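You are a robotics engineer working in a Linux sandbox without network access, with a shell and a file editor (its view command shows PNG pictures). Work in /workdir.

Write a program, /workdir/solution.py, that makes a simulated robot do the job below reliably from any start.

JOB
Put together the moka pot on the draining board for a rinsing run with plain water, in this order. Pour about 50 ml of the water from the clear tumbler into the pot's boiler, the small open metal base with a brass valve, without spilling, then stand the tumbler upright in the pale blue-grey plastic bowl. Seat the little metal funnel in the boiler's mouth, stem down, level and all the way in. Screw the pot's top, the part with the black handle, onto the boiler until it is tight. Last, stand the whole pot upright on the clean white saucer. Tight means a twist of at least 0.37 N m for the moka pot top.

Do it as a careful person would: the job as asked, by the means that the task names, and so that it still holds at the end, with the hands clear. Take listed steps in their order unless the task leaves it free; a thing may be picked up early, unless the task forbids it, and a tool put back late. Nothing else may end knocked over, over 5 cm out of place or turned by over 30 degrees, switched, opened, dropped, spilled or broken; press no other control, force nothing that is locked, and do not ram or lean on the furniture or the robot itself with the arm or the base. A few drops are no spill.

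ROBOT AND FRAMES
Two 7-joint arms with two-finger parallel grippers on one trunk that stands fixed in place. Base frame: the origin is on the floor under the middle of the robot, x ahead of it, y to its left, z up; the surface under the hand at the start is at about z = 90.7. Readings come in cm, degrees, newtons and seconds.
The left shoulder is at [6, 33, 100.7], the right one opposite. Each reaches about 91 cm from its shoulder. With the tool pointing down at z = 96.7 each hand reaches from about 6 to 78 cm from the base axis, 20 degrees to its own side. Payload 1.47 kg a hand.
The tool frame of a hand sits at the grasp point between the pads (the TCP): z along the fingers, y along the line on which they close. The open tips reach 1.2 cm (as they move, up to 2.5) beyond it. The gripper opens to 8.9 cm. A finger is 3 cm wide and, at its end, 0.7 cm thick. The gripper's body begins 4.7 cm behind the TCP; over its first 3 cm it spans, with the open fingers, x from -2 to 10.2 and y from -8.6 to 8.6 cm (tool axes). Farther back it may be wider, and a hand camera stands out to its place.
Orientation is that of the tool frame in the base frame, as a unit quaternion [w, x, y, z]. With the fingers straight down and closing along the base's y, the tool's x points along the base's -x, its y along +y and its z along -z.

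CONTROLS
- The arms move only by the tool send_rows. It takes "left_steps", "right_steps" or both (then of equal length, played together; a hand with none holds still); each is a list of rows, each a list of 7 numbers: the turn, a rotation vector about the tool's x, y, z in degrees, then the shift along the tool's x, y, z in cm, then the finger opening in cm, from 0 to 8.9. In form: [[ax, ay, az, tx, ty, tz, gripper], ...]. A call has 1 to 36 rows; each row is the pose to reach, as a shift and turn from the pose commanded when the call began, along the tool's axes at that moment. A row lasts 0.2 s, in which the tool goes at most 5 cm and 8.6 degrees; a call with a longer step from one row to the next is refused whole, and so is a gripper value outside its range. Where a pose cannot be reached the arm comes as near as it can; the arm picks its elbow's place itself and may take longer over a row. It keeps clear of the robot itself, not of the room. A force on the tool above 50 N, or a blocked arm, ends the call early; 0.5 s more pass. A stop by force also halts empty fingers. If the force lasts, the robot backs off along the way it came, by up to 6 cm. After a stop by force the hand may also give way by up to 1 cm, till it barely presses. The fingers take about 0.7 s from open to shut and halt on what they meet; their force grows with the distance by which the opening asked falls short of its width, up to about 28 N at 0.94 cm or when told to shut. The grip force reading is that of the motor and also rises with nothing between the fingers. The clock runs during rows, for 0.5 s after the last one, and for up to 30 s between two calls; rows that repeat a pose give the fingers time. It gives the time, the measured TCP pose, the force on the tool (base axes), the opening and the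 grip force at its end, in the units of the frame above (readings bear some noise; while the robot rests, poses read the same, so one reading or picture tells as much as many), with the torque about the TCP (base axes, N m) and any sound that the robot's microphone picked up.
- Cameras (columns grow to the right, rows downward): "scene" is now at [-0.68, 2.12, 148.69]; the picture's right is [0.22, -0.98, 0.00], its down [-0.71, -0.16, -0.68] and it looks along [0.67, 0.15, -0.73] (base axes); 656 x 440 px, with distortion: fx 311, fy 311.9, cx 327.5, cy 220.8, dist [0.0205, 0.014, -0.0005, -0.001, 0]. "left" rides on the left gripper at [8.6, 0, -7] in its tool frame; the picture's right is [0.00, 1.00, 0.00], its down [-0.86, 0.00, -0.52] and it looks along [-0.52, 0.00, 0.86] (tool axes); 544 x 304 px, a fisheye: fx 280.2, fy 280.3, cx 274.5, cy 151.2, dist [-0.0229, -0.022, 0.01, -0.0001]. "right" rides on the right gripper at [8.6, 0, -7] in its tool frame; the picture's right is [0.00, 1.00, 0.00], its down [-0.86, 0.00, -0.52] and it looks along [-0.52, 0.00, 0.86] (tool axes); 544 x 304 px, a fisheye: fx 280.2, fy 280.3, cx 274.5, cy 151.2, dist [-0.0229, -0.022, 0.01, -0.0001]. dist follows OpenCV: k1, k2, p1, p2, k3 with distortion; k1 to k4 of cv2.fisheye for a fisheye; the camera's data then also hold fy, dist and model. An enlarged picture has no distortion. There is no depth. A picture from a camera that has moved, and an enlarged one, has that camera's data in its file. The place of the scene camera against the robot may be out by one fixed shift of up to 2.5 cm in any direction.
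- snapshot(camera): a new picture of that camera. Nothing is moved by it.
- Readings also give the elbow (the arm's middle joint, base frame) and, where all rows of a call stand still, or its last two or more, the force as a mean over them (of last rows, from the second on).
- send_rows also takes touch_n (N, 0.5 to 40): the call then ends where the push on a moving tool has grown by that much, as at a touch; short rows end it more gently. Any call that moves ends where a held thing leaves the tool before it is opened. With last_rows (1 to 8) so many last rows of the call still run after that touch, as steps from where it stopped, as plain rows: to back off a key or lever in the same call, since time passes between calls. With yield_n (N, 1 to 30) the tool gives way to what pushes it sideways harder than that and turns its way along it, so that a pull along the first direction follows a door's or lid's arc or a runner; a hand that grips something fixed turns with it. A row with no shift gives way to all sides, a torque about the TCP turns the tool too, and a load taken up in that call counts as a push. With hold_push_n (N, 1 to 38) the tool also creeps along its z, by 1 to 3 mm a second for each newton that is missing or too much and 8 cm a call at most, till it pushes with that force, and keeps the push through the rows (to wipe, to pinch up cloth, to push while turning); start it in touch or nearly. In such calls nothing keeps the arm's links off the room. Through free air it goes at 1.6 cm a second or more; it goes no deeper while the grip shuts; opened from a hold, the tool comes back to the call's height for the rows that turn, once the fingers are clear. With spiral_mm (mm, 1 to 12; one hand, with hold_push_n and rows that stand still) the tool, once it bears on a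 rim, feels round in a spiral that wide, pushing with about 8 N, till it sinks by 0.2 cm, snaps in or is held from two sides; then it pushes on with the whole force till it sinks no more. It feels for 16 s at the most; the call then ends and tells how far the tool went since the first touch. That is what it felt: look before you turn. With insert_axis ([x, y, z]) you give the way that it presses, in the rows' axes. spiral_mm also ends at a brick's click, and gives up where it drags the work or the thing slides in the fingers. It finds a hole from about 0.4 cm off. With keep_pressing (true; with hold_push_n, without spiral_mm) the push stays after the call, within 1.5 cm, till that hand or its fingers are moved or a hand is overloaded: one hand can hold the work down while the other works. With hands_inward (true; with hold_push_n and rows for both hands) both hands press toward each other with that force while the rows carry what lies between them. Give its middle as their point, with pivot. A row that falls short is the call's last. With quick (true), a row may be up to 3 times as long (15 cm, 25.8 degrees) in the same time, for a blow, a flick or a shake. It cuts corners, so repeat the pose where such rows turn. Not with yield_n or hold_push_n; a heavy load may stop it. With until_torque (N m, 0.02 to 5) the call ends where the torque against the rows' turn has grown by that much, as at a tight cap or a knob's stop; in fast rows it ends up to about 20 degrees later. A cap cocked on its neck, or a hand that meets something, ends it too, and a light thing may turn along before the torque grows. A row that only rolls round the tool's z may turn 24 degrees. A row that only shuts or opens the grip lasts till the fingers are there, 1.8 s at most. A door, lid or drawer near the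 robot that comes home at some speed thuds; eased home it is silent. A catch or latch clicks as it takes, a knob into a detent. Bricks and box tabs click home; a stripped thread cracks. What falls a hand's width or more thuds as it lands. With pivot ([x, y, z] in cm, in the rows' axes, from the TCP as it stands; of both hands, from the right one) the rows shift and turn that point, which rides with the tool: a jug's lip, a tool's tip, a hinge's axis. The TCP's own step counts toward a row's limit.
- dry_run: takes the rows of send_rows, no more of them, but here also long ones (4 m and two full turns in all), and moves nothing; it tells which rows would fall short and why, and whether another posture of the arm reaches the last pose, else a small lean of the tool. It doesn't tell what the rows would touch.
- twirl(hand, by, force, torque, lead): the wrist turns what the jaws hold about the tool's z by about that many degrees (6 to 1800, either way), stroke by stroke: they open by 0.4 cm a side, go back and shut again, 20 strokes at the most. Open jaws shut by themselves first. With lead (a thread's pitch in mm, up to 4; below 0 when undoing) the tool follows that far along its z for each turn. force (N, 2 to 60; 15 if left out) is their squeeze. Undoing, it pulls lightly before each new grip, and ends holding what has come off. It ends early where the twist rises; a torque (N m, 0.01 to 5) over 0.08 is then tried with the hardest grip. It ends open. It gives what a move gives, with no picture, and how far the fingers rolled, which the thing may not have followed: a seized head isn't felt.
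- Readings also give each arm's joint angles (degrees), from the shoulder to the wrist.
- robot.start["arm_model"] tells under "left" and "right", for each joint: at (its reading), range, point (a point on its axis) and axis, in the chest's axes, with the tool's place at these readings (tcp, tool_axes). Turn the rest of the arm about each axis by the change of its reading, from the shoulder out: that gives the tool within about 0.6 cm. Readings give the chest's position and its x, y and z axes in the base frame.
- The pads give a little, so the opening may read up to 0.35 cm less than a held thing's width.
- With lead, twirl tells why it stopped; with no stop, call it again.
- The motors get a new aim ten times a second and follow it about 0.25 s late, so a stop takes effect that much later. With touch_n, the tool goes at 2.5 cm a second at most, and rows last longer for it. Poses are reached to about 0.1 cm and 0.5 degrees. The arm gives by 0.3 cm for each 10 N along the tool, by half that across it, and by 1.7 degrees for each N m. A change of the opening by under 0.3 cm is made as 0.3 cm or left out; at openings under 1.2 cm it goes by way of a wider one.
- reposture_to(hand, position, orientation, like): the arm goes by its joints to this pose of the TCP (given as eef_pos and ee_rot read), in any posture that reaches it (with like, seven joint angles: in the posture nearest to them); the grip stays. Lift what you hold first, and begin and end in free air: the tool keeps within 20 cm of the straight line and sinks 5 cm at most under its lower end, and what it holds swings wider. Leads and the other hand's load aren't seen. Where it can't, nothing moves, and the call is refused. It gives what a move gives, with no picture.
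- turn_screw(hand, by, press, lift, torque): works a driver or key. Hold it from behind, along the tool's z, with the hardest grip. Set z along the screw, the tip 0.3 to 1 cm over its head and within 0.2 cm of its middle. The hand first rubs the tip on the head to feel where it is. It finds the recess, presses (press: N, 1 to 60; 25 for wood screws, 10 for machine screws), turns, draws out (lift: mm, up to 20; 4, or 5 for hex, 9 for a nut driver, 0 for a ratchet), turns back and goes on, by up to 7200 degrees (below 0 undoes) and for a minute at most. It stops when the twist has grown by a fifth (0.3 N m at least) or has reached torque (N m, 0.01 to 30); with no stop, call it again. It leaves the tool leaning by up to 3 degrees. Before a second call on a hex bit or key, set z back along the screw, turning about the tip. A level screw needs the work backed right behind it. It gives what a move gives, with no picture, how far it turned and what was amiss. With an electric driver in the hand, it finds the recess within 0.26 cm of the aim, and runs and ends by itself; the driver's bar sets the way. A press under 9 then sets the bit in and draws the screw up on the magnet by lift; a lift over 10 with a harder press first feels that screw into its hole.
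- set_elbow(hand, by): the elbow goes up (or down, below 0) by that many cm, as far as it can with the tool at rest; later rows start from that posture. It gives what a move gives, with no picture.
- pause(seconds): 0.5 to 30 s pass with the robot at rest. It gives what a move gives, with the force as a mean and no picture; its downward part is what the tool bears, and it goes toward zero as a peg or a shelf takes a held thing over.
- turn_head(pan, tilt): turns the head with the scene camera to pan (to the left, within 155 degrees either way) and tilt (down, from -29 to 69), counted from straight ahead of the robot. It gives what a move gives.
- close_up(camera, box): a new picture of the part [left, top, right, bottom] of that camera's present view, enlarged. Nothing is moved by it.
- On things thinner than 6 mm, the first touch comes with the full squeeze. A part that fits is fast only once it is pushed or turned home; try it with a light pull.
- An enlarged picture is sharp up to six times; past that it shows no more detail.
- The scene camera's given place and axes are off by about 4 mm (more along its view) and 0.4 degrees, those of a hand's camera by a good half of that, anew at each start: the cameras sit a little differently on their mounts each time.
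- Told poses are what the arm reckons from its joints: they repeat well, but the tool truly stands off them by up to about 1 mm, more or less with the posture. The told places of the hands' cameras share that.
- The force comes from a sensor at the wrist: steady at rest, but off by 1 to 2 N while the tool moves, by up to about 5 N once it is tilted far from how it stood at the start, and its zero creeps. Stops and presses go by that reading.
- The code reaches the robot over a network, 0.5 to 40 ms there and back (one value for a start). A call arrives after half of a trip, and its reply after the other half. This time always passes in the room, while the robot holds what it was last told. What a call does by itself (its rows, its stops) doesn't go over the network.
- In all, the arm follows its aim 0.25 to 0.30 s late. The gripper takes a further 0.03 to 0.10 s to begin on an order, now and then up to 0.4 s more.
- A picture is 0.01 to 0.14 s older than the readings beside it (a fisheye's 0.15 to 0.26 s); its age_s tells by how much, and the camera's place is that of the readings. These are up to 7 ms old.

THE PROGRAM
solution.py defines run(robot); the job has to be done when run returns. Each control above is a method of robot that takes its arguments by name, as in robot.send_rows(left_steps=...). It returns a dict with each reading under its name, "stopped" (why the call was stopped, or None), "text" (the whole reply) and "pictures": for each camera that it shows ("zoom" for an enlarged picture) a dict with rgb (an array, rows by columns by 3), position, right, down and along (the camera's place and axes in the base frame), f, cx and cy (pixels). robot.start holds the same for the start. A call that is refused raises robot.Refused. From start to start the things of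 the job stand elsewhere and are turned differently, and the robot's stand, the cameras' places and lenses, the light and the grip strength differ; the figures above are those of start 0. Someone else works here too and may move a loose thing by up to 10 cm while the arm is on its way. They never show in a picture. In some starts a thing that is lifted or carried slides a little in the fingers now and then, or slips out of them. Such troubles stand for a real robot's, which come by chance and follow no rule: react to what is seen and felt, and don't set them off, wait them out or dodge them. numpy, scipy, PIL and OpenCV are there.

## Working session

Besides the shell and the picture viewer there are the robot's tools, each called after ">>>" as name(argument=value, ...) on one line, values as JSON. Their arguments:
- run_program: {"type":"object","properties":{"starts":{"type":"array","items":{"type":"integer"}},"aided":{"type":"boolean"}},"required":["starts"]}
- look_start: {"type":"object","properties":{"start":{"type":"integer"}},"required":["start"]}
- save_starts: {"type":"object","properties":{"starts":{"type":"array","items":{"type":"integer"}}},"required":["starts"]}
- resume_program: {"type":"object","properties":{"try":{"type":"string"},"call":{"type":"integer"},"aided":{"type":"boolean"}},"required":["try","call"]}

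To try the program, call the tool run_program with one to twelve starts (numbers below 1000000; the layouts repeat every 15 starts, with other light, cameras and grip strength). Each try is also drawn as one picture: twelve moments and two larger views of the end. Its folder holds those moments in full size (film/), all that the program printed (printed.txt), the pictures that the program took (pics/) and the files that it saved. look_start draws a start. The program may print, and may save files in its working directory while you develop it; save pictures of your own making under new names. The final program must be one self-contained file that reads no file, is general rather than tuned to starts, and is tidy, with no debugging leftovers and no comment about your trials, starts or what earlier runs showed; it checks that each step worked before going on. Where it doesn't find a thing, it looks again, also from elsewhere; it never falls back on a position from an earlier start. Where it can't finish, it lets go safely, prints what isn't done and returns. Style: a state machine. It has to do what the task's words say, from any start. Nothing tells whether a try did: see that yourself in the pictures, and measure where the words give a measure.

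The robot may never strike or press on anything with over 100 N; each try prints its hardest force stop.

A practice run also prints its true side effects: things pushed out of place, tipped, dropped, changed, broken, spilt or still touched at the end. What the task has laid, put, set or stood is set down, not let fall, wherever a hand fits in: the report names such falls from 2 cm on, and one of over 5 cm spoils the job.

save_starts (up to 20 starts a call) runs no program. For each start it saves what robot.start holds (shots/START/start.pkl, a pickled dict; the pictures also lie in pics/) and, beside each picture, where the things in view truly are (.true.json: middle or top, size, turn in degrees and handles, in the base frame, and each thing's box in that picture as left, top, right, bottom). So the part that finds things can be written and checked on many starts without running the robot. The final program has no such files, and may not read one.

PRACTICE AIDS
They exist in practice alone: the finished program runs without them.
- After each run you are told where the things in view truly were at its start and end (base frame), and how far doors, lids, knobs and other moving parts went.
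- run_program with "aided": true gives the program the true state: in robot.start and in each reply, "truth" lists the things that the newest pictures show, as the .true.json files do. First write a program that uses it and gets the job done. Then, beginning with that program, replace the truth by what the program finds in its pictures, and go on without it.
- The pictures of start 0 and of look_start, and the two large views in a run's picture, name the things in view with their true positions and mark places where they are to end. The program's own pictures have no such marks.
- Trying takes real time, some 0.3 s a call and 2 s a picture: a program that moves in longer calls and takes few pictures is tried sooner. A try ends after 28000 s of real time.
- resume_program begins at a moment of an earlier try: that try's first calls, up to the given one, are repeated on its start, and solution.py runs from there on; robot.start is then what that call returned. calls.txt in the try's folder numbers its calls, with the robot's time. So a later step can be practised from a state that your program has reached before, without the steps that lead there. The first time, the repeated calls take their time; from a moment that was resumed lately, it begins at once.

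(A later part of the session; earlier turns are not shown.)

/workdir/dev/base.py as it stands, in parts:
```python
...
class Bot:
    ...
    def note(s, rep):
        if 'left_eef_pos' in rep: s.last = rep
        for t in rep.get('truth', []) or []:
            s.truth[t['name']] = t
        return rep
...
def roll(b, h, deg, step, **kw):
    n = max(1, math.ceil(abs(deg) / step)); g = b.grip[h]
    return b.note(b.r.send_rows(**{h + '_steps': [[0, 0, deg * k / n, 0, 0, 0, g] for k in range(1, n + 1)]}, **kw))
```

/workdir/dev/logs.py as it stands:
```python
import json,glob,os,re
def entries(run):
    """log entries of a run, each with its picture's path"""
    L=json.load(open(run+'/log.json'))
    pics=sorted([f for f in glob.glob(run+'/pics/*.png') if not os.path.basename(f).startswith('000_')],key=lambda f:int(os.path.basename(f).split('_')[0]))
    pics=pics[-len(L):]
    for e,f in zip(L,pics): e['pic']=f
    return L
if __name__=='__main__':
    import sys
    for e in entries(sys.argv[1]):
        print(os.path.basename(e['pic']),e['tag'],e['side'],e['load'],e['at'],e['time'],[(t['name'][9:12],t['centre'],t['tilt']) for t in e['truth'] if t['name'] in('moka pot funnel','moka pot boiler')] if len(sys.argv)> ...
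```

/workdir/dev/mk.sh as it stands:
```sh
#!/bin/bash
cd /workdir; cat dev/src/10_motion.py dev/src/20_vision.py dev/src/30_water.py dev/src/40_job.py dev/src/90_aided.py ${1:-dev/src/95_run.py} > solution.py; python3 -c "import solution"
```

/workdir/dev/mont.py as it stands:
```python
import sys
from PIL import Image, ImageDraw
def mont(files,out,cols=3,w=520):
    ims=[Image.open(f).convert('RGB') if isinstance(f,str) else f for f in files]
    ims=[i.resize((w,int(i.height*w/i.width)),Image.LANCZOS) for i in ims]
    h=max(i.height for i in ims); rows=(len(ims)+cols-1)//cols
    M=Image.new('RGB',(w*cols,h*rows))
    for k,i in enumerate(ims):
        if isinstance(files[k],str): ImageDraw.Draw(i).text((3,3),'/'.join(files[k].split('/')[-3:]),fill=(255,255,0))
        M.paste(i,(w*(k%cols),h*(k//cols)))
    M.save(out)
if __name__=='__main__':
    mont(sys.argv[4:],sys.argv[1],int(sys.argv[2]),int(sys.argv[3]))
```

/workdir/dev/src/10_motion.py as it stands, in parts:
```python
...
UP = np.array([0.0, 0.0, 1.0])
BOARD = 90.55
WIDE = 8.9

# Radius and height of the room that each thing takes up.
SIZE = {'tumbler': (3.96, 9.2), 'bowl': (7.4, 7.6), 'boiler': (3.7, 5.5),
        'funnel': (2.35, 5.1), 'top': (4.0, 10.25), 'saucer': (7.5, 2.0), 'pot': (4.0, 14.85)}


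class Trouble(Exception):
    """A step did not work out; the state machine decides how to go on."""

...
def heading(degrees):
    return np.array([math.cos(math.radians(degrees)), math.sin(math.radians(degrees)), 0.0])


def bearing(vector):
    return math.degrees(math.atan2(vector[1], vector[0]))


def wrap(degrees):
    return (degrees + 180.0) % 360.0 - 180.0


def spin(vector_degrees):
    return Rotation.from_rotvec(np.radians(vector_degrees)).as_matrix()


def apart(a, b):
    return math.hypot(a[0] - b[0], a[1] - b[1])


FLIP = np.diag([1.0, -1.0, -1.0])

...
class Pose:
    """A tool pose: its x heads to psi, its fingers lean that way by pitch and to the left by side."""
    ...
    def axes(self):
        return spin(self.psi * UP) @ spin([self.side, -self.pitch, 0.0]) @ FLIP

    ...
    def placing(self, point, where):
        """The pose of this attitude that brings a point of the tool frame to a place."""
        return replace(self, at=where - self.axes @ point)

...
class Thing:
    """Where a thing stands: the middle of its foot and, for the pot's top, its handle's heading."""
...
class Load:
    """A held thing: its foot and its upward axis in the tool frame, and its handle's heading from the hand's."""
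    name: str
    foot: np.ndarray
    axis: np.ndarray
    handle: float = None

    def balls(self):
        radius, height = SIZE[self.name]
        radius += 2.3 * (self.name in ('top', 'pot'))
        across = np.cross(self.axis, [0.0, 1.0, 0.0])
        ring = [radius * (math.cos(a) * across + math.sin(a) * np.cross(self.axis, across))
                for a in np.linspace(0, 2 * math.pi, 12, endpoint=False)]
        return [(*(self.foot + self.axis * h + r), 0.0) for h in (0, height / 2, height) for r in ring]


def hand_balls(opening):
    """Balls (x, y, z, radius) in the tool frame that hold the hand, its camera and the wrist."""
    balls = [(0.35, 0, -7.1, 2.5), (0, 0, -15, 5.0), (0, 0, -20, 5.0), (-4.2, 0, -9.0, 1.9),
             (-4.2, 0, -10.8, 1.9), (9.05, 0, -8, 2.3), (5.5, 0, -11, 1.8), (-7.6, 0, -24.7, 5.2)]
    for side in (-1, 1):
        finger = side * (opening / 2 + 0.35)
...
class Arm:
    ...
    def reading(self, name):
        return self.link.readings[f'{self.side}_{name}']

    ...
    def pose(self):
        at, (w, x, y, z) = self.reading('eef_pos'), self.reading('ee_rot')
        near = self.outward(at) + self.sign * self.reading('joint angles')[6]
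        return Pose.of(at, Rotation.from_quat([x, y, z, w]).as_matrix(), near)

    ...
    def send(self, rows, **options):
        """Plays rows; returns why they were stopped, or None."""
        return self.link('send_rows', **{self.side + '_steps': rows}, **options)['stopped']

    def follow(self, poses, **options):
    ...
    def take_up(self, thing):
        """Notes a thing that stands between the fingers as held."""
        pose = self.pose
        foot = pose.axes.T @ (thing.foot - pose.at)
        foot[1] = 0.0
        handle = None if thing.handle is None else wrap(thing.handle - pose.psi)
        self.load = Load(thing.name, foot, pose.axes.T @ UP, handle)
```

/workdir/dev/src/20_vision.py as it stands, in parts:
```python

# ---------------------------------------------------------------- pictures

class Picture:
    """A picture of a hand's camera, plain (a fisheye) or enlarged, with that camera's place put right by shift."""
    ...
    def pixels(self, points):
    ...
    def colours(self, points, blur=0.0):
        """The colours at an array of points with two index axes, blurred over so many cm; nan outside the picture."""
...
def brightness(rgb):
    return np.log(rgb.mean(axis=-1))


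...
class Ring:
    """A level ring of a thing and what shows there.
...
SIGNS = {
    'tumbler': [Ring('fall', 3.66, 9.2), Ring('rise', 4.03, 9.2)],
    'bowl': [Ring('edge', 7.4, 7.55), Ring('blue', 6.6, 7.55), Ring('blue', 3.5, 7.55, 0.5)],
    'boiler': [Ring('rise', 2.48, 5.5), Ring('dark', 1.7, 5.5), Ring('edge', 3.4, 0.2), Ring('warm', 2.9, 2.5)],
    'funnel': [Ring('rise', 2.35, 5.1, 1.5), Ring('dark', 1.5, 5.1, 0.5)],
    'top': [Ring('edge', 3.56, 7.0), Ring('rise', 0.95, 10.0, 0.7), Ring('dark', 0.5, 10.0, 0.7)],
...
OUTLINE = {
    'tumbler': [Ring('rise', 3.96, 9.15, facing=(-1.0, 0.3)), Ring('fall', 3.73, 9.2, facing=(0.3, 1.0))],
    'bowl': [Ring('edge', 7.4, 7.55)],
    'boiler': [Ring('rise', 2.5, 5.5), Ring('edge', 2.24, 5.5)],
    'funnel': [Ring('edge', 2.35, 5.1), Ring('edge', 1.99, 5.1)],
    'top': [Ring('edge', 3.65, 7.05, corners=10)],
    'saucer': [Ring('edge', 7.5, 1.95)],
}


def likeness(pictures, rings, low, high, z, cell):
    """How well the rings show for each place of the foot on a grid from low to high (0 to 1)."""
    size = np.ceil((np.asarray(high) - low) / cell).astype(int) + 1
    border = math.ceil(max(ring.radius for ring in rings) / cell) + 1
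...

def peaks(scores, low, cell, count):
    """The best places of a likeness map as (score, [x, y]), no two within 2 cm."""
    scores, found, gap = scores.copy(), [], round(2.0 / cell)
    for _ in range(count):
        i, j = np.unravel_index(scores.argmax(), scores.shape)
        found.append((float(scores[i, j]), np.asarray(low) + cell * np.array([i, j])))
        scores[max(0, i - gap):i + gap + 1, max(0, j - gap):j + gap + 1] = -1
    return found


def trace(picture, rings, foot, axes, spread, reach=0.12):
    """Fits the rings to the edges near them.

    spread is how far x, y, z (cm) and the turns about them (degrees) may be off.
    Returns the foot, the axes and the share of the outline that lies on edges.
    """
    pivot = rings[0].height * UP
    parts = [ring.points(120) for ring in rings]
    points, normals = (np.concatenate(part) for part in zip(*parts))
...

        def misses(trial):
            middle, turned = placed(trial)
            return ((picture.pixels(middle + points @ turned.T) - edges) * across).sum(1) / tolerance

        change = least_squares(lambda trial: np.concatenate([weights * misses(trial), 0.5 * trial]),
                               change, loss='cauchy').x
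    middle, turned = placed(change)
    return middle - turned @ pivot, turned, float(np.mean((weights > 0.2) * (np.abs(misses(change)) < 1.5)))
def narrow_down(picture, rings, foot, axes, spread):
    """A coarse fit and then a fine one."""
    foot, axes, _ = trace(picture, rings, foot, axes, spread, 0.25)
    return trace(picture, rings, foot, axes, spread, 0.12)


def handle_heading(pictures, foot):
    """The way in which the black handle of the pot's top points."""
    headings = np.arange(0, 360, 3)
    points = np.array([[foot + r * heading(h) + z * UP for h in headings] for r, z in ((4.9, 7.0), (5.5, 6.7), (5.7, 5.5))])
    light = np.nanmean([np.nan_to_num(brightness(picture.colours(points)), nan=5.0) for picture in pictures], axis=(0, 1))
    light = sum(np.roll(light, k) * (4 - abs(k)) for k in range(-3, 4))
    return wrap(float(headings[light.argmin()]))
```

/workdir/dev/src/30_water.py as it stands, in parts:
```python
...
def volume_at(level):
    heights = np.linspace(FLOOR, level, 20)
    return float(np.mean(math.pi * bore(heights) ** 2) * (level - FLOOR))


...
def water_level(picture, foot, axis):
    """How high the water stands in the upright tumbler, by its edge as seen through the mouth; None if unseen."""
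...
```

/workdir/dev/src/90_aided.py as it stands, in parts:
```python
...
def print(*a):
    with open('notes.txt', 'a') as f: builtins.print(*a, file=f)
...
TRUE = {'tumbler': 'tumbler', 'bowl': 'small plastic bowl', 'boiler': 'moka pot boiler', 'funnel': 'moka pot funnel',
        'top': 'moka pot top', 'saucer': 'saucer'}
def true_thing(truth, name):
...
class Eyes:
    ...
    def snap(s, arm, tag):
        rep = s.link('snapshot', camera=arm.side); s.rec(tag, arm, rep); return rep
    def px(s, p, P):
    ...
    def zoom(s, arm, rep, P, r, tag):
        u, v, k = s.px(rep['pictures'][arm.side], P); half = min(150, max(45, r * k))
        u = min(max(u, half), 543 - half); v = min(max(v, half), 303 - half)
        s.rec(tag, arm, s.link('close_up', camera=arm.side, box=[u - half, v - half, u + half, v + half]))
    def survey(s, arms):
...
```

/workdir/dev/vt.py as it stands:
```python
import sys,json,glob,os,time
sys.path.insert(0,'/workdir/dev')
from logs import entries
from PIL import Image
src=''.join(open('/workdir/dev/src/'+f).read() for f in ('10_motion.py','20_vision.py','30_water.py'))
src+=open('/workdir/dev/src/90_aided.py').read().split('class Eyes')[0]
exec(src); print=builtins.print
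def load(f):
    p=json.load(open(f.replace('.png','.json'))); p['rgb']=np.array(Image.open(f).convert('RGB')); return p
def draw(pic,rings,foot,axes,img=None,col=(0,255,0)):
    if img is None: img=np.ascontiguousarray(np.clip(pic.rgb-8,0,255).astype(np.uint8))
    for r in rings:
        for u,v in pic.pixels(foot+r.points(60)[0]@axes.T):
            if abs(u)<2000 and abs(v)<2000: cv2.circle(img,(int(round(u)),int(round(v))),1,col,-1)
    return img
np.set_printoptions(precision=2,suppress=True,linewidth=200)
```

View /tmp/m.png

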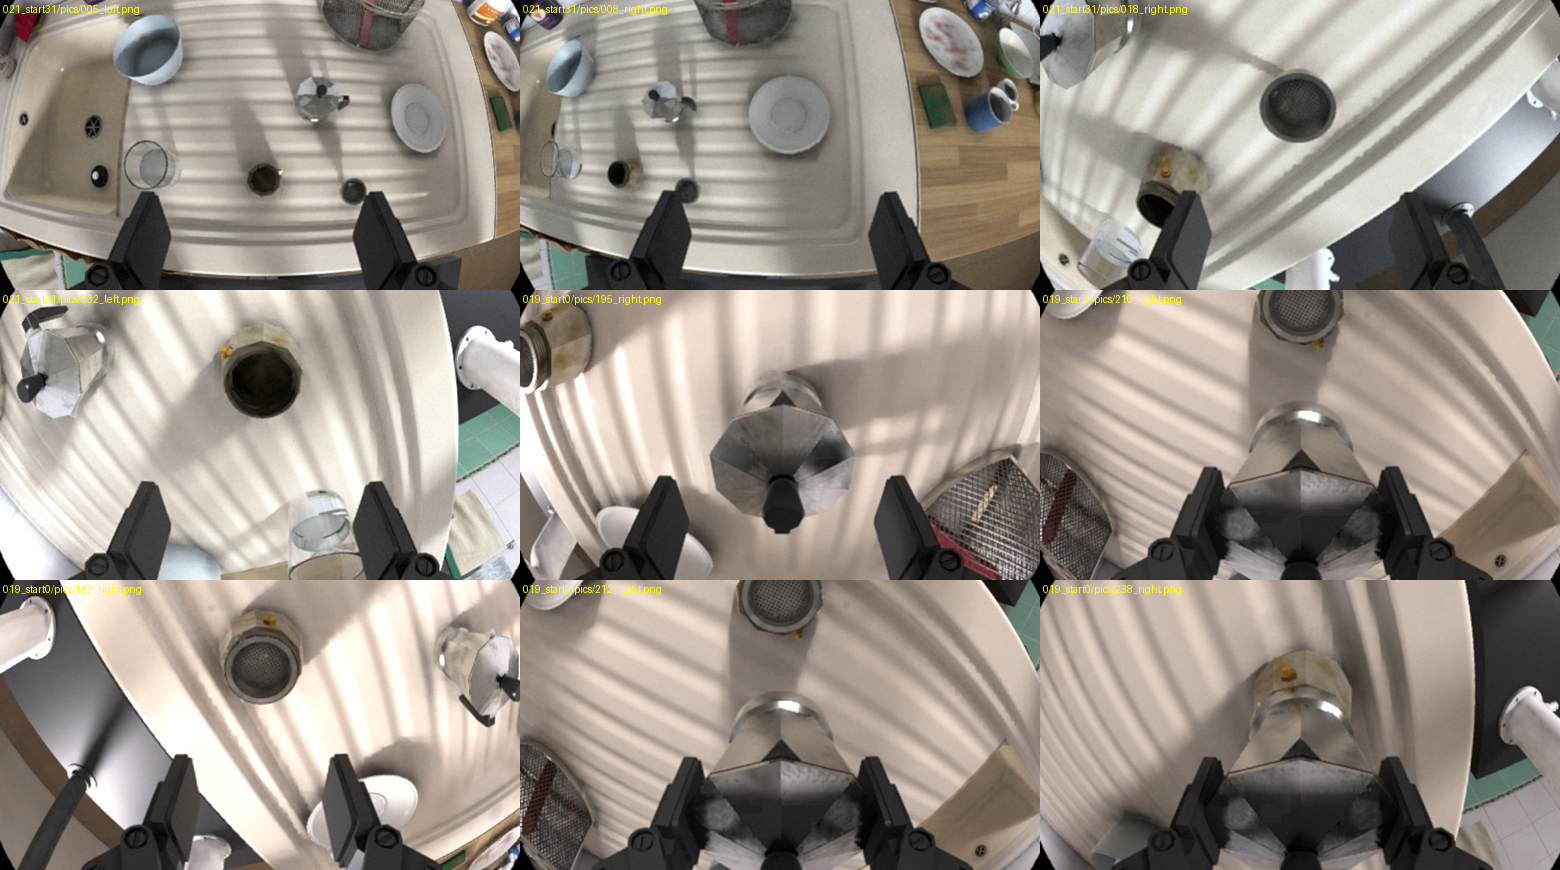

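```bash
cd /workdir; python3 dev/mont.py /tmp/m.png 4 400 runs/019_start0/pics/188_zoom.png runs/019_start0/pics/211_zoom.png runs/021_start31/pics/033_zoom.png runs/021_start31/pics/019_zoom.png runs/019_start0/pics/193_zoom.png runs/019_start0/pics/196_zoom.png $(python3 - <<'E'
import sys; sys.path.insert(0,'dev')
from logs import entries
L=entries('runs/015_start0')+entries('runs/019_start0')
print(*[e['pic'] for e in L if e['tag'] in('zoom bowl','zoom saucer')][-3:], *[e['pic'] for e in L if e['tag']=='zoom tumbler'][-3:])
E
)
```

```text
(no output)
```

View /tmp/m.png

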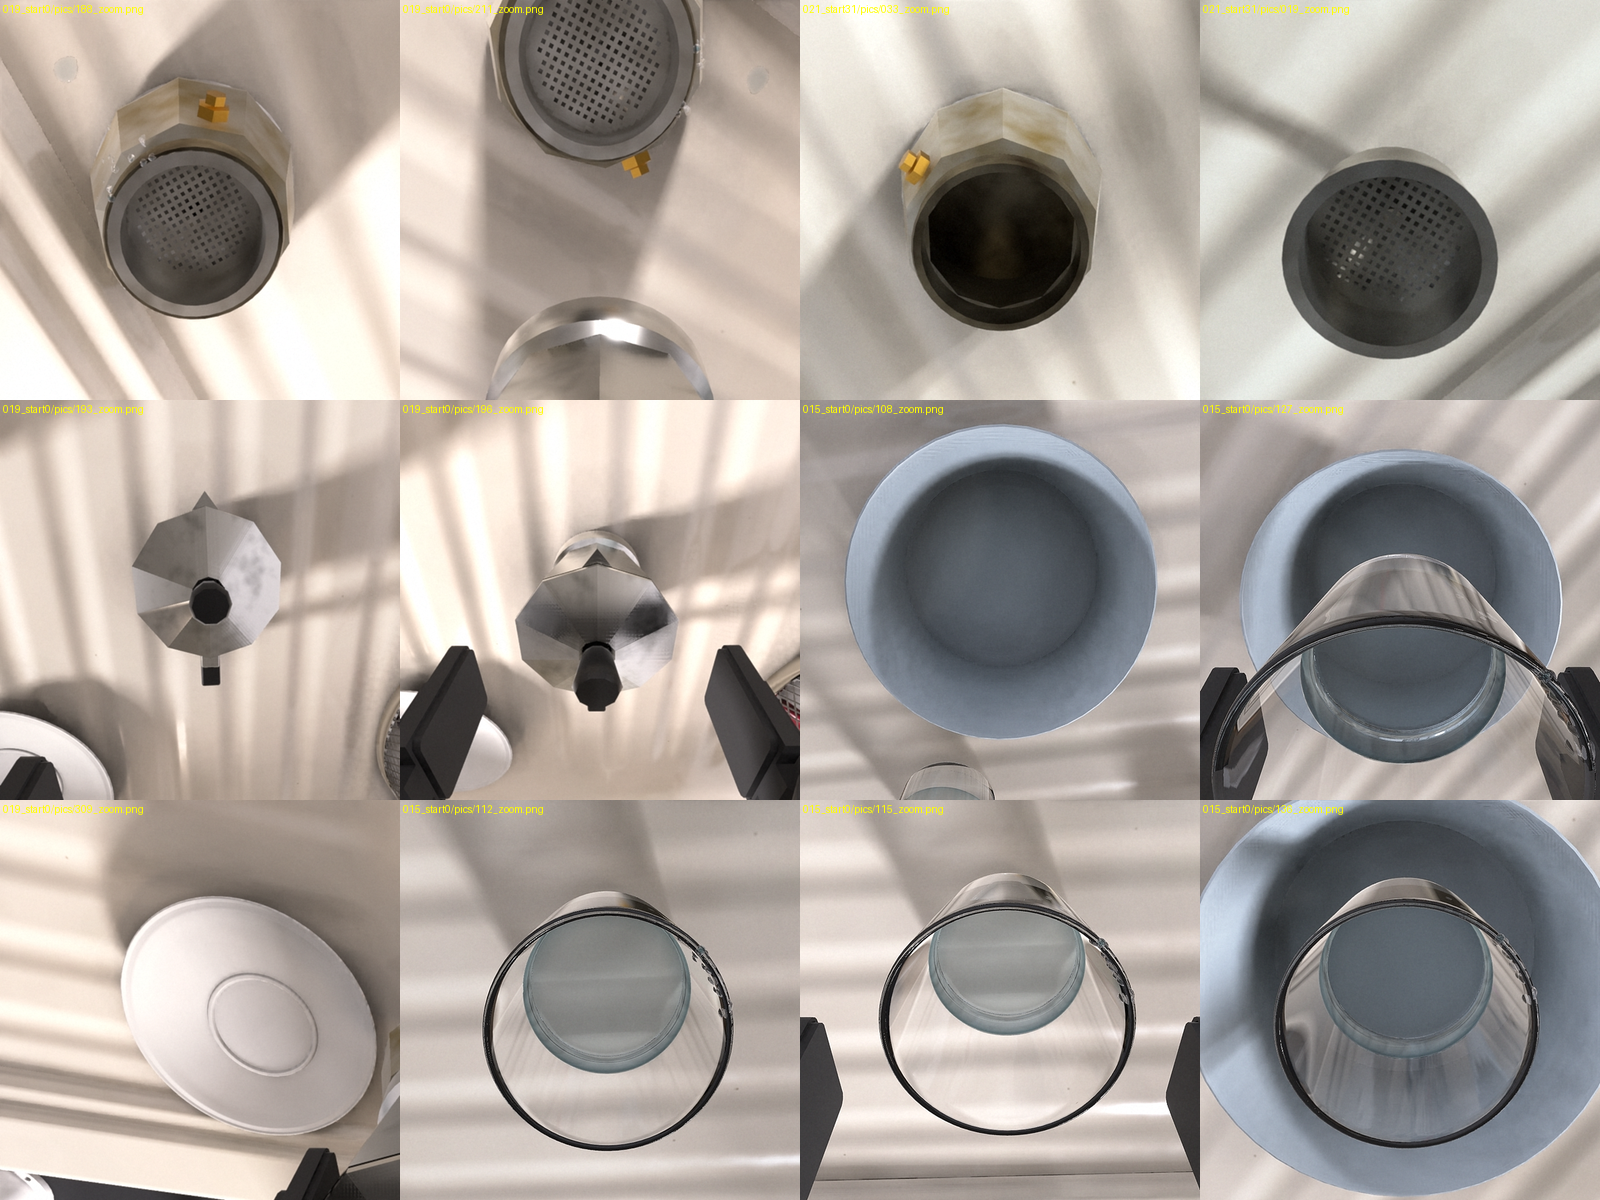

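```bash
cd /workdir; mkdir -p dev/old; cp -r dev/src dev/old/src1; python3 - <<'E'
import re
p='dev/src/10_motion.py'; s=open(p).read()
s=s.replace("""BOARD = 90.55
WIDE = 8.9

# Radius and height of the room that each thing takes up.
SIZE = {'tumbler': (3.96, 9.2), 'bowl': (7.4, 7.6), 'boiler': (3.7, 5.5),
        'funnel': (2.35, 5.1), 'top': (4.0, 10.25), 'saucer': (7.5, 2.0), 'pot': (4.0, 14.85)}
""","""WIDE = 8.9

# Radius and height of each thing. The base is the boiler with the funnel in it, the pot is the base with the top on.
SIZE = {'tumbler': (3.96, 9.2), 'bowl': (7.4, 7.6), 'saucer': (7.5, 2.0), 'boiler': (3.7, 5.5),
        'funnel': (2.35, 5.1), 'base': (3.7, 5.7), 'top': (4.0, 10.25), 'pot': (4.0, 14.8)}

# How high a thing's foot is over that of what it sits in or on.
TUMBLER_SEAT, FUNNEL_SEAT, TOP_SEAT, POT_SEAT = 0.3, 0.6, 4.55, 0.7
""")
s=s.replace('''FLIP = np.diag''','''def on_board(place):
    """The point of the draining board under a place; the board falls slightly toward the sink on the left."""
    return np.array([place[0], place[1], 90.57 - 0.0075 * place[1]])


FLIP = np.diag''')
s=s.replace('''    """A held thing: its foot and its upward axis in the tool frame, and its handle's heading from the hand's."""
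    name: str
    foot: np.ndarray
    axis: np.ndarray
    handle: float = None
''','''    """A held thing: its foot and its upward axis in the tool frame, and its handle's heading from the hand's."""
    name: str
    foot: np.ndarray
    axis: np.ndarray
    width: float
    handle: float = None

    @property
    def upright(self):
        """The hand's pitch at which the thing is upright."""
        return math.degrees(math.atan2(self.axis[0], -self.axis[2]))

    def standing(self, foot, psi):
        """The hand's pose in which the thing stands upright at foot."""
        return Pose(foot, psi, self.upright).placing(self.foot, foot)

    def carried(self, pose):
        """Where the thing is with the hand in this pose."""
        return Thing(self.name, pose.at + pose.axes @ self.foot, None if self.handle is None else pose.psi + self.handle)
''')
s=s.replace('''        return self.link('send_rows', **{self.side + '_steps': rows}, **options)['stopped']
''','''        stopped = self.link('send_rows', **{self.side + '_steps': rows}, **options)['stopped']
        if self.has_lost_load():
            raise Trouble(f'the {self.load.name} slipped out of the fingers')
        return stopped

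    def has_lost_load(self):
        return self.load is not None and self.reading('opening') < self.load.width - 1.5
''')
s=s.replace("self.load = Load(thing.name, foot, pose.axes.T @ UP, handle)","self.load = Load(thing.name, foot, pose.axes.T @ UP, self.reading('opening'), handle)")
open(p,'w').write(s)

p='dev/src/20_vision.py'; s=open(p).read()
s=s.replace("""    'saucer': [Ring('edge', 7.5, 1.95)],
}
""","""    'saucer': [Ring('edge', 7.5, 1.95)],
    'base': [Ring('rise', 2.5, 5.5), Ring('edge', 1.99, 5.7)],
}
SIGNS['base'] = SIGNS['boiler']
SIGNS['pot'], OUTLINE['pot'] = ([replace(ring, height=ring.height + TOP_SEAT) for ring in rings['top']]
                                for rings in (SIGNS, OUTLINE))
""")
s=s.replace("< 1.5)))\ndef narrow_down","< 1.5)))\n\n\ndef narrow_down")
open(p,'w').write(s)
E
cat > /tmp/t5.py <<'E'
# fisheye wide-window spotting statistics
exec(open('/workdir/dev/vt.py').read())
from multiprocessing import Pool
def one(run):
    out=[]
    for e in entries(run):
        if not e['tag'].startswith('locate ') or not e['truth']: continue
        n=e['tag'][7:]; T=true_thing(e['truth'],n)
        if T is None: continue
        pic=Picture(load(e['pic'])); cell=.12; low=T.foot[:2]-12
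        m=likeness([pic],SIGNS[n],low,low+24,T.foot[2],cell)
        P=peaks(m,low,cell,12)
        others=[t for t in (true_thing(e['truth'],k) for k in TRUE if k!=n) if t]
        good=max([s for s,p in P if apart(p,T.foot)<1]+[0]); 
        bad=max([s for s,p in P if apart(p,T.foot)>1 and all(apart(p,o.foot)>SIZE[o.name][0] for o in others if apart(o.foot,T.foot)>3)]+[0])
        d=min(apart(p,T.foot) for s,p in P)
        out.append((n,np.linalg.norm(pic.eye-T.foot)>32,good,bad,d,e['pic'],e['load']))
    return out
with Pool(2) as pool: R=sum(pool.map(one,['runs/015_start0','runs/019_start0']+sorted(glob.glob('runs/02[01]_*'))),[])
for n in TRUE:
    for far in (0,1):
        X=[r for r in R if r[0]==n and r[1]==far]
        if X: print(n,far,len(X),'good',np.percentile([r[2] for r in X],[0,10,50]),'bad',np.percentile([r[3] for r in X],[50,90,100]),'d',np.percentile([r[4] for r in X],[50,90]),[(r[5][5:],round(r[2],2),round(r[3],2)) for r in X if r[2]<r[3]+.1 and not far][:4])
E
python3 /tmp/t5.py
```

```text
tumbler 0 28 good [0.38 0.5  0.85] bad [0.28 0.44 0.57] d [0.27 0.38] []
bowl 0 2 good [0.79 0.8  0.85] bad [0.5  0.53 0.54] d [0. 0.] []
boiler 0 35 good [0.46 0.75 0.83] bad [0.44 0.5  0.54] d [0.34 0.63] []
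boiler 1 3 good [0.81 0.81 0.81] bad [0.6  0.61 0.61] d [0.34 0.34] []
funnel 0 24 good [0.89 0.97 0.98] bad [0.52 0.63 0.66] d [0.27 0.49] []
top 0 4 good [0.76 0.76 0.81] bad [0.54 0.55 0.55] d [0.2  0.26] []
saucer 0 1 good [0.71 0.71 0.71] bad [0.32 0.32 0.32] d [0.34 0.34] []
```

```bash
cd /workdir; cat >> /tmp/t5.py <<'E'
print([(r[5][9:].replace('pics/',''),round(r[2],2),round(r[3],2)) for r in R if r[0] in('tumbler','boiler') and r[2]<.7])
E
python3 /tmp/t5.py | tail -1
```

```text
[('start0/173_right.png', 0.67, 0.45), ('start0/197_right.png', 0.48, 0.28), ('start0/210_right.png', 0.46, 0.27), ('start33/049_left.png', 0.64, 0.36), ('start33/052_left.png', 0.5, 0.29), ('start35/042_left.png', 0.44, 0.25), ('start35/045_left.png', 0.38, 0.24), ('start36/039_left.png', 0.67, 0.23), ('start36/043_left.png', 0.5, 0.24), ('start40/043_left.png', 0.61, 0.25)]
```

```bash
cd /workdir; R=runs/021_start; python3 dev/mont.py /tmp/m.png 3 520 ${R}33/pics/049_left.png ${R}33/pics/052_left.png ${R}35/pics/042_left.png ${R}35/pics/045_left.png ${R}36/pics/043_left.png ${R}31/pics/04[0-9]_left.png $(python3 - <<'E'
import sys; sys.path.insert(0,'dev')
from logs import entries
print(*[e['pic'] for e in entries('runs/015_start0') if e['tag']=='locate boiler' and e['side']=='right'][1:3])
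E
)
```

```text
(no output)
```

View /tmp/m.png

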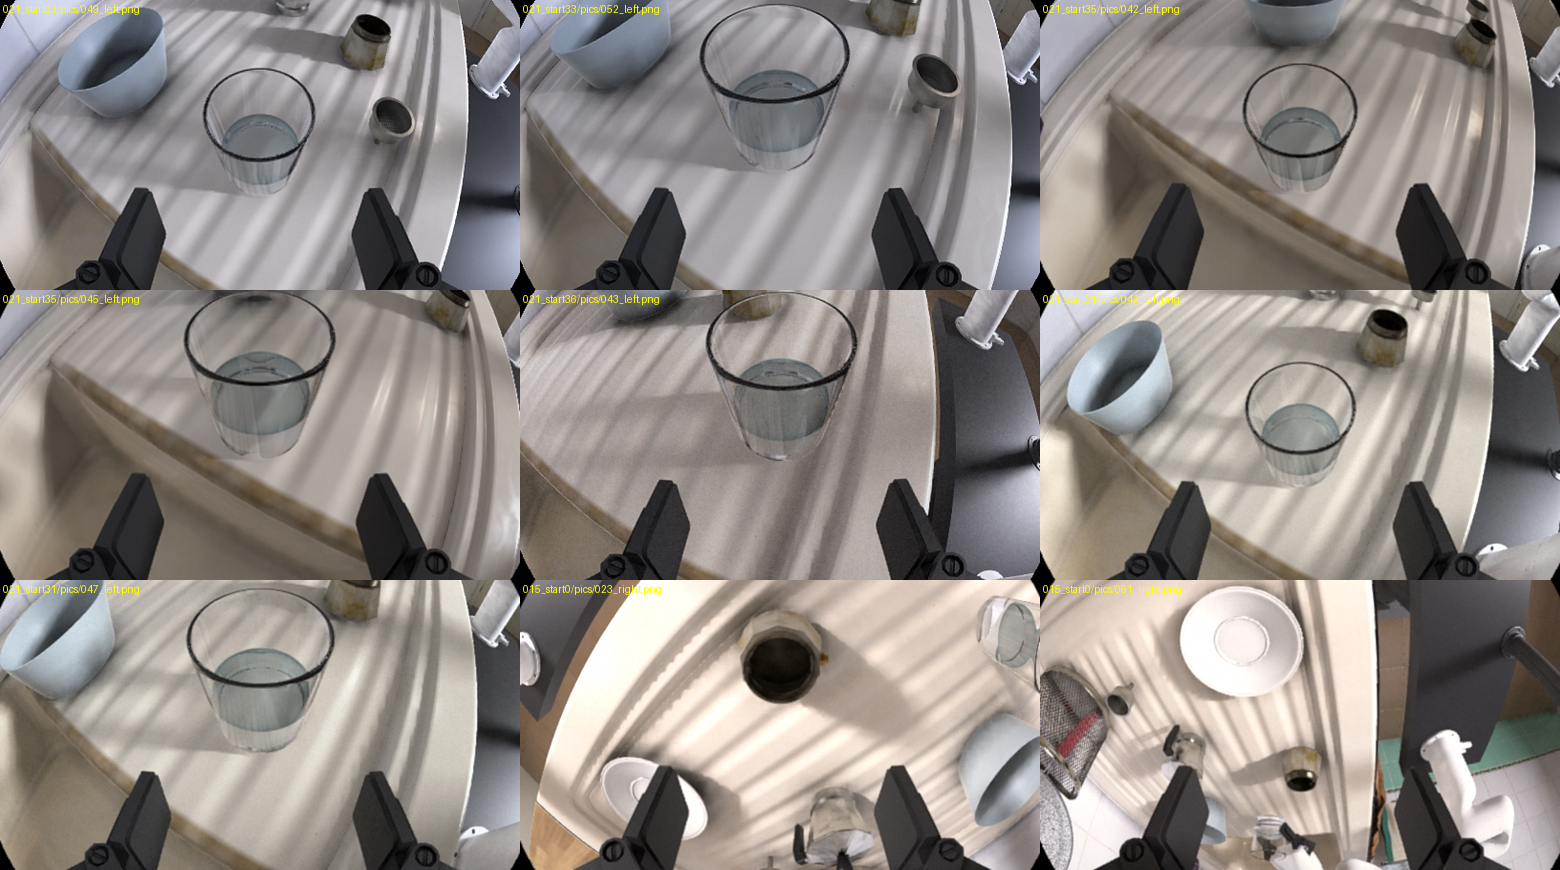

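```bash
cd /workdir; cat > dev/src/35_eyes.py <<'E'


# ---------------------------------------------------------------- finding things

@dataclass
class Sighting:
    """A fit of a thing's outline, with the axes of the tool and the camera's ray to the outline."""
    thing: Thing
    tool_axes: np.ndarray
    ray: np.ndarray

    def at_height(self, z):
        foot = self.thing.foot
        return replace(self.thing, foot=foot + self.ray * (z - foot[2]) / self.ray[2])


class Eyes:
    """Finds and measures things with the hands' cameras."""
    FIELD = np.array([28.0, -44.0]), np.array([84.0, 48.0])
    LEAST = {'bowl': 0.5, 'saucer': 0.5, 'tumbler': 0.38, 'pot': 0.5, 'top': 0.5,
             'base': 0.5, 'boiler': 0.55, 'funnel': 0.6}

    def __init__(self, link):
        self.link = link
        self.errors = {'left': np.zeros(3), 'right': np.zeros(3)}

    def look(self, arm):
        self.link('pause', seconds=0.5)
        data = self.link('snapshot', camera=arm.side)['pictures'][arm.side]
        return Picture(data, arm.pose.axes @ self.errors[arm.side])

    def enlarge(self, arm, middle, half):
        half = float(np.clip(half, 45, 150))
        u, v = np.clip(middle, half, [543 - half, 303 - half]).tolist()
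        data = self.link('close_up', camera=arm.side, box=[u - half, v - half, u + half, v + half])['pictures']['zoom']
        return Picture(data, arm.pose.axes @ self.errors[arm.side])

    def overview(self, arm):
        whole = self.look(arm)
        return [self.enlarge(arm, (u, 110), 110) for u in (172, 372)] + [whole]

    @staticmethod
    def rule_out(scores, low, cell, name, others):
        """Clears the places of a likeness map at which the thing would stand in another."""
        places = np.asarray(low) + cell * np.indices(scores.shape).transpose(1, 2, 0)
        for other in others:
            scores[np.linalg.norm(places - other.foot[:2], axis=-1) < SIZE[name][0] + SIZE[other.name][0] - 2.0] = 0
        return places

    def survey(self, views, names, known):
        """Those of the named things that show in the overviews; one seen before counts more near its last place."""
        (low, high), cell, found = self.FIELD, 0.14, {}
        for name in (name for name in self.LEAST if name in names):
            maps = [likeness(view, SIGNS[name], low, high, on_board([0, 0])[2], cell) for view in views]
            scores = np.mean([cv2.dilate(scores, np.ones((5, 5))) for scores in maps], axis=0)
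            places = self.rule_out(scores, low, cell, name, found.values())
            if name in known:
                scores -= 0.15 * (np.linalg.norm(places - known[name].foot[:2], axis=-1) > 12.0)
            score, place = peak(scores, low, cell)
            note('survey', name, score, place)  #D
            if score > self.LEAST[name]:
                foot = on_board(place)
                found[name] = Thing(name, foot, handle_heading([view[-1] for view in views], foot, name))
        return found

    def spot(self, picture, known, others, within):
        """Where a thing shows best near its known place, or None."""
        cell, low = 0.12, known.foot[:2] - within
        scores = np.max([likeness([picture], SIGNS[known.name], low, low + 2 * within, known.foot[2] + off, cell)
                         for off in (-0.25, 0.0, 0.25)], axis=0)
        nearby = [other for other in others if apart(other.foot, known.foot) > 2.5]
        places = self.rule_out(scores, low, cell, known.name, nearby)
        scores -= 0.1 * (np.linalg.norm(places - known.foot[:2], axis=-1) > 1.5)
        score, place = peak(scores, low, cell)
        note('spot', known.name, score, place - known.foot[:2])  #D
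        return known.foot + on_board(place) - on_board(known.foot) if score > self.LEAST[known.name] else None

    def still_there(self, arm, known, others, slack=0.7):
        foot = self.spot(self.look(arm), known, others, 11.0)
        return foot is not None and apart(foot, known.foot) < slack

    def sight(self, arm, known, others):
        """Fits a thing's outline in an enlarged picture; None if it isn't seen."""
        picture, name = self.look(arm), known.name
        foot = self.spot(picture, known, others, 11.0)
        if foot is None:
            return None
        ring = OUTLINE[name][0]
        outline = picture.pixels(foot + replace(ring, radius=ring.radius + 1.0).points(24)[0])
        zoom = self.enlarge(arm, (outline.min(0) + outline.max(0)) / 2, np.ptp(outline, axis=0).max() / 2)
        handle = handle_heading([picture], foot, name)
        spread = [0.3, 0.3, 0.3, 0.01, 0.01, 0.01 if handle is None else 5.0]
        fitted, axes, quality = narrow_down(zoom, OUTLINE[name], foot, spin((handle or 0.0) * UP), spread)
        note('fit', name, quality, fitted - foot)  #D
        if quality < 0.25 or abs(fitted[2] - foot[2]) > 1.5:
            return None
        ray = fitted + ring.height * UP - zoom.eye
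        return Sighting(Thing(name, fitted, None if handle is None else bearing(axes[:, 0])),
                        arm.pose.axes, ray / np.linalg.norm(ray))

    def measure(self, arm, known, others):
        """Where a thing stands exactly; None if it isn't seen."""
        sighting = self.sight(arm, known, others)
        if sighting is None:
            return None
        return sighting.at_height(known.foot[2] + on_board(sighting.thing.foot)[2] - on_board(known.foot)[2])

    def calibrate(self, arm, sightings):
        """Works out how far a camera sits off its told place, from sightings of one thing from opposite sides."""
        def misses(unknown):
            offs = [seen.thing.foot + seen.tool_axes @ unknown[:3] - on_board(unknown[3:]) for seen in sightings]
            return np.concatenate([off - 0.85 * (off @ seen.ray) * seen.ray for off, seen in zip(offs, sightings)])

        error = self.errors[arm.side] + least_squares(misses, [0, 0, 0, *sightings[0].thing.foot[:2]]).x[:3]
        note('calibrated', arm.side, error)  #D
        if np.linalg.norm(error[:2]) > 0.9:
            raise Trouble(f'the {sightings[0].thing.name} is seen at two places')
        self.errors[arm.side] = error

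    def held_tumbler(self, arm):
        """Measures how the tumbler sits in the upright side grip; returns the water in it, in ml."""
        self.link('pause', seconds=1.0)
        picture, pose, load = self.look(arm), arm.pose, arm.load
        foot, cell = load.carried(pose).foot, 0.06
        low = foot[:2] - 1.5
        (_, place), z = max(((peak(likeness([picture], SIGNS['tumbler'], low, low + 3.0, z, cell), low, cell), z)
                             for z in foot[2] + np.linspace(-1.2, 0.4, 9)), key=lambda pair: pair[0][0])
        fitted, axes, quality = trace(picture, OUTLINE['tumbler'], np.array([*place, z]), np.eye(3),
                                      [0.3, 0.3, 0.3, 2.0, 2.0, 0.01])
        level = water_level(picture, fitted, axes[:, 2])
        note('held', quality, pose.axes.T @ (fitted + 9.2 * axes[:, 2] - foot - 9.2 * UP), pose.axes.T @ axes[:, 2] - load.axis, level)  #D
        return volume_at(level[0])
E
python3 - <<'E'
p='/workdir/dev/src/20_vision.py'; s=open(p).read()
a=s.index('def peaks('); b=s.index('def trace(')
s=s[:a]+'''def peak(scores, low, cell):
    """The best score of a likeness map and its place."""
    return float(scores.max()), low + cell * np.array(np.unravel_index(scores.argmax(), scores.shape))


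'''+s[b:]
a=s.index('def handle_heading')
s=s[:a]+'''def handle_heading(pictures, foot, name):
    """The way in which the black handle of the top or of the whole pot points; None for other things."""
    if name not in ('top', 'pot'):
        return None
    foot, headings = foot + (name == 'pot') * TOP_SEAT * UP, np.arange(0, 360, 3)
    points = np.array([[foot + radius * heading(angle) + height * UP for angle in headings]
                       for radius, height in ((4.9, 7.0), (5.5, 6.7), (5.7, 5.5))])
    light = np.mean([np.nan_to_num(brightness(picture.colours(points)), nan=5.0) for picture in pictures], axis=(0, 1))
    light = sum(np.roll(light, k) * (4 - abs(k)) for k in range(-3, 4))
    return wrap(float(headings[light.argmin()]))
'''
open(p,'w').write(s)
E
cat >> dev/vt.py <<'E'
def peaks(scores, low, cell, count):
    scores, found, gap = scores.copy(), [], round(2.0 / cell)
    for _ in range(count):
        i, j = np.unravel_index(scores.argmax(), scores.shape)
        found.append((float(scores[i, j]), np.asarray(low) + cell * np.array([i, j])))
        scores[max(0, i - gap):i + gap + 1, max(0, j - gap):j + gap + 1] = -1
    return found
E
grep -n "stopped\|mean force" runs/019_start0/calls.jsonl | head -2 | cut -c1-300; grep -n "stroke\|pot weight\|TWIST\|boiler width\|saucer\|top short\|funnel down\|regrip" runs/019_start0/notes.txt runs/019_start0/printed.txt | cut -c1-250
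```

```text
runs/019_start0/printed.txt:1:{'tumbler': Thing(name='tumbler', foot=array([70.2  , 24.7  , 90.825]), handle=None), 'bowl': Thing(name='bowl', foot=array([70.3  , 24.6  , 90.425]), handle=None), 'boiler': Thing(name='boiler', foot=array([42.83, 10.25
runs/019_start0/printed.txt:6:funnel down [-0.03  0.15  0.4 ]
runs/019_start0/printed.txt:11:top short 0.5952010578438289
runs/019_start0/printed.txt:13:stroke None [0.11 0.07 0.09] [-0.18, -0.09, 0.06] [1.3, 1.1, 10.0]
runs/019_start0/printed.txt:15:regrip 6.96
runs/019_start0/printed.txt:16:stroke None [ 0.29  0.11 -0.11] [-0.17, -0.26, 0.07] [4.2, 1.5, 10.8]
runs/019_start0/printed.txt:18:regrip 6.96
runs/019_start0/printed.txt:19:stroke None [ 0.15  0.06 -0.01] [-0.18, 0.01, 0.15] [1.2, -0.5, 12.0]
runs/019_start0/printed.txt:21:regrip 6.96
runs/019_start0/printed.txt:23:pot weight 2.9
runs/019_start0/printed.txt:25:boiler width 6.84
runs/019_start0/printed.txt:45:saucer -0.17995891293875843grep: runs/019_start0/calls.jsonl: No such file or directory
grep: runs/019_start0/notes.txt: No such file or directory
```

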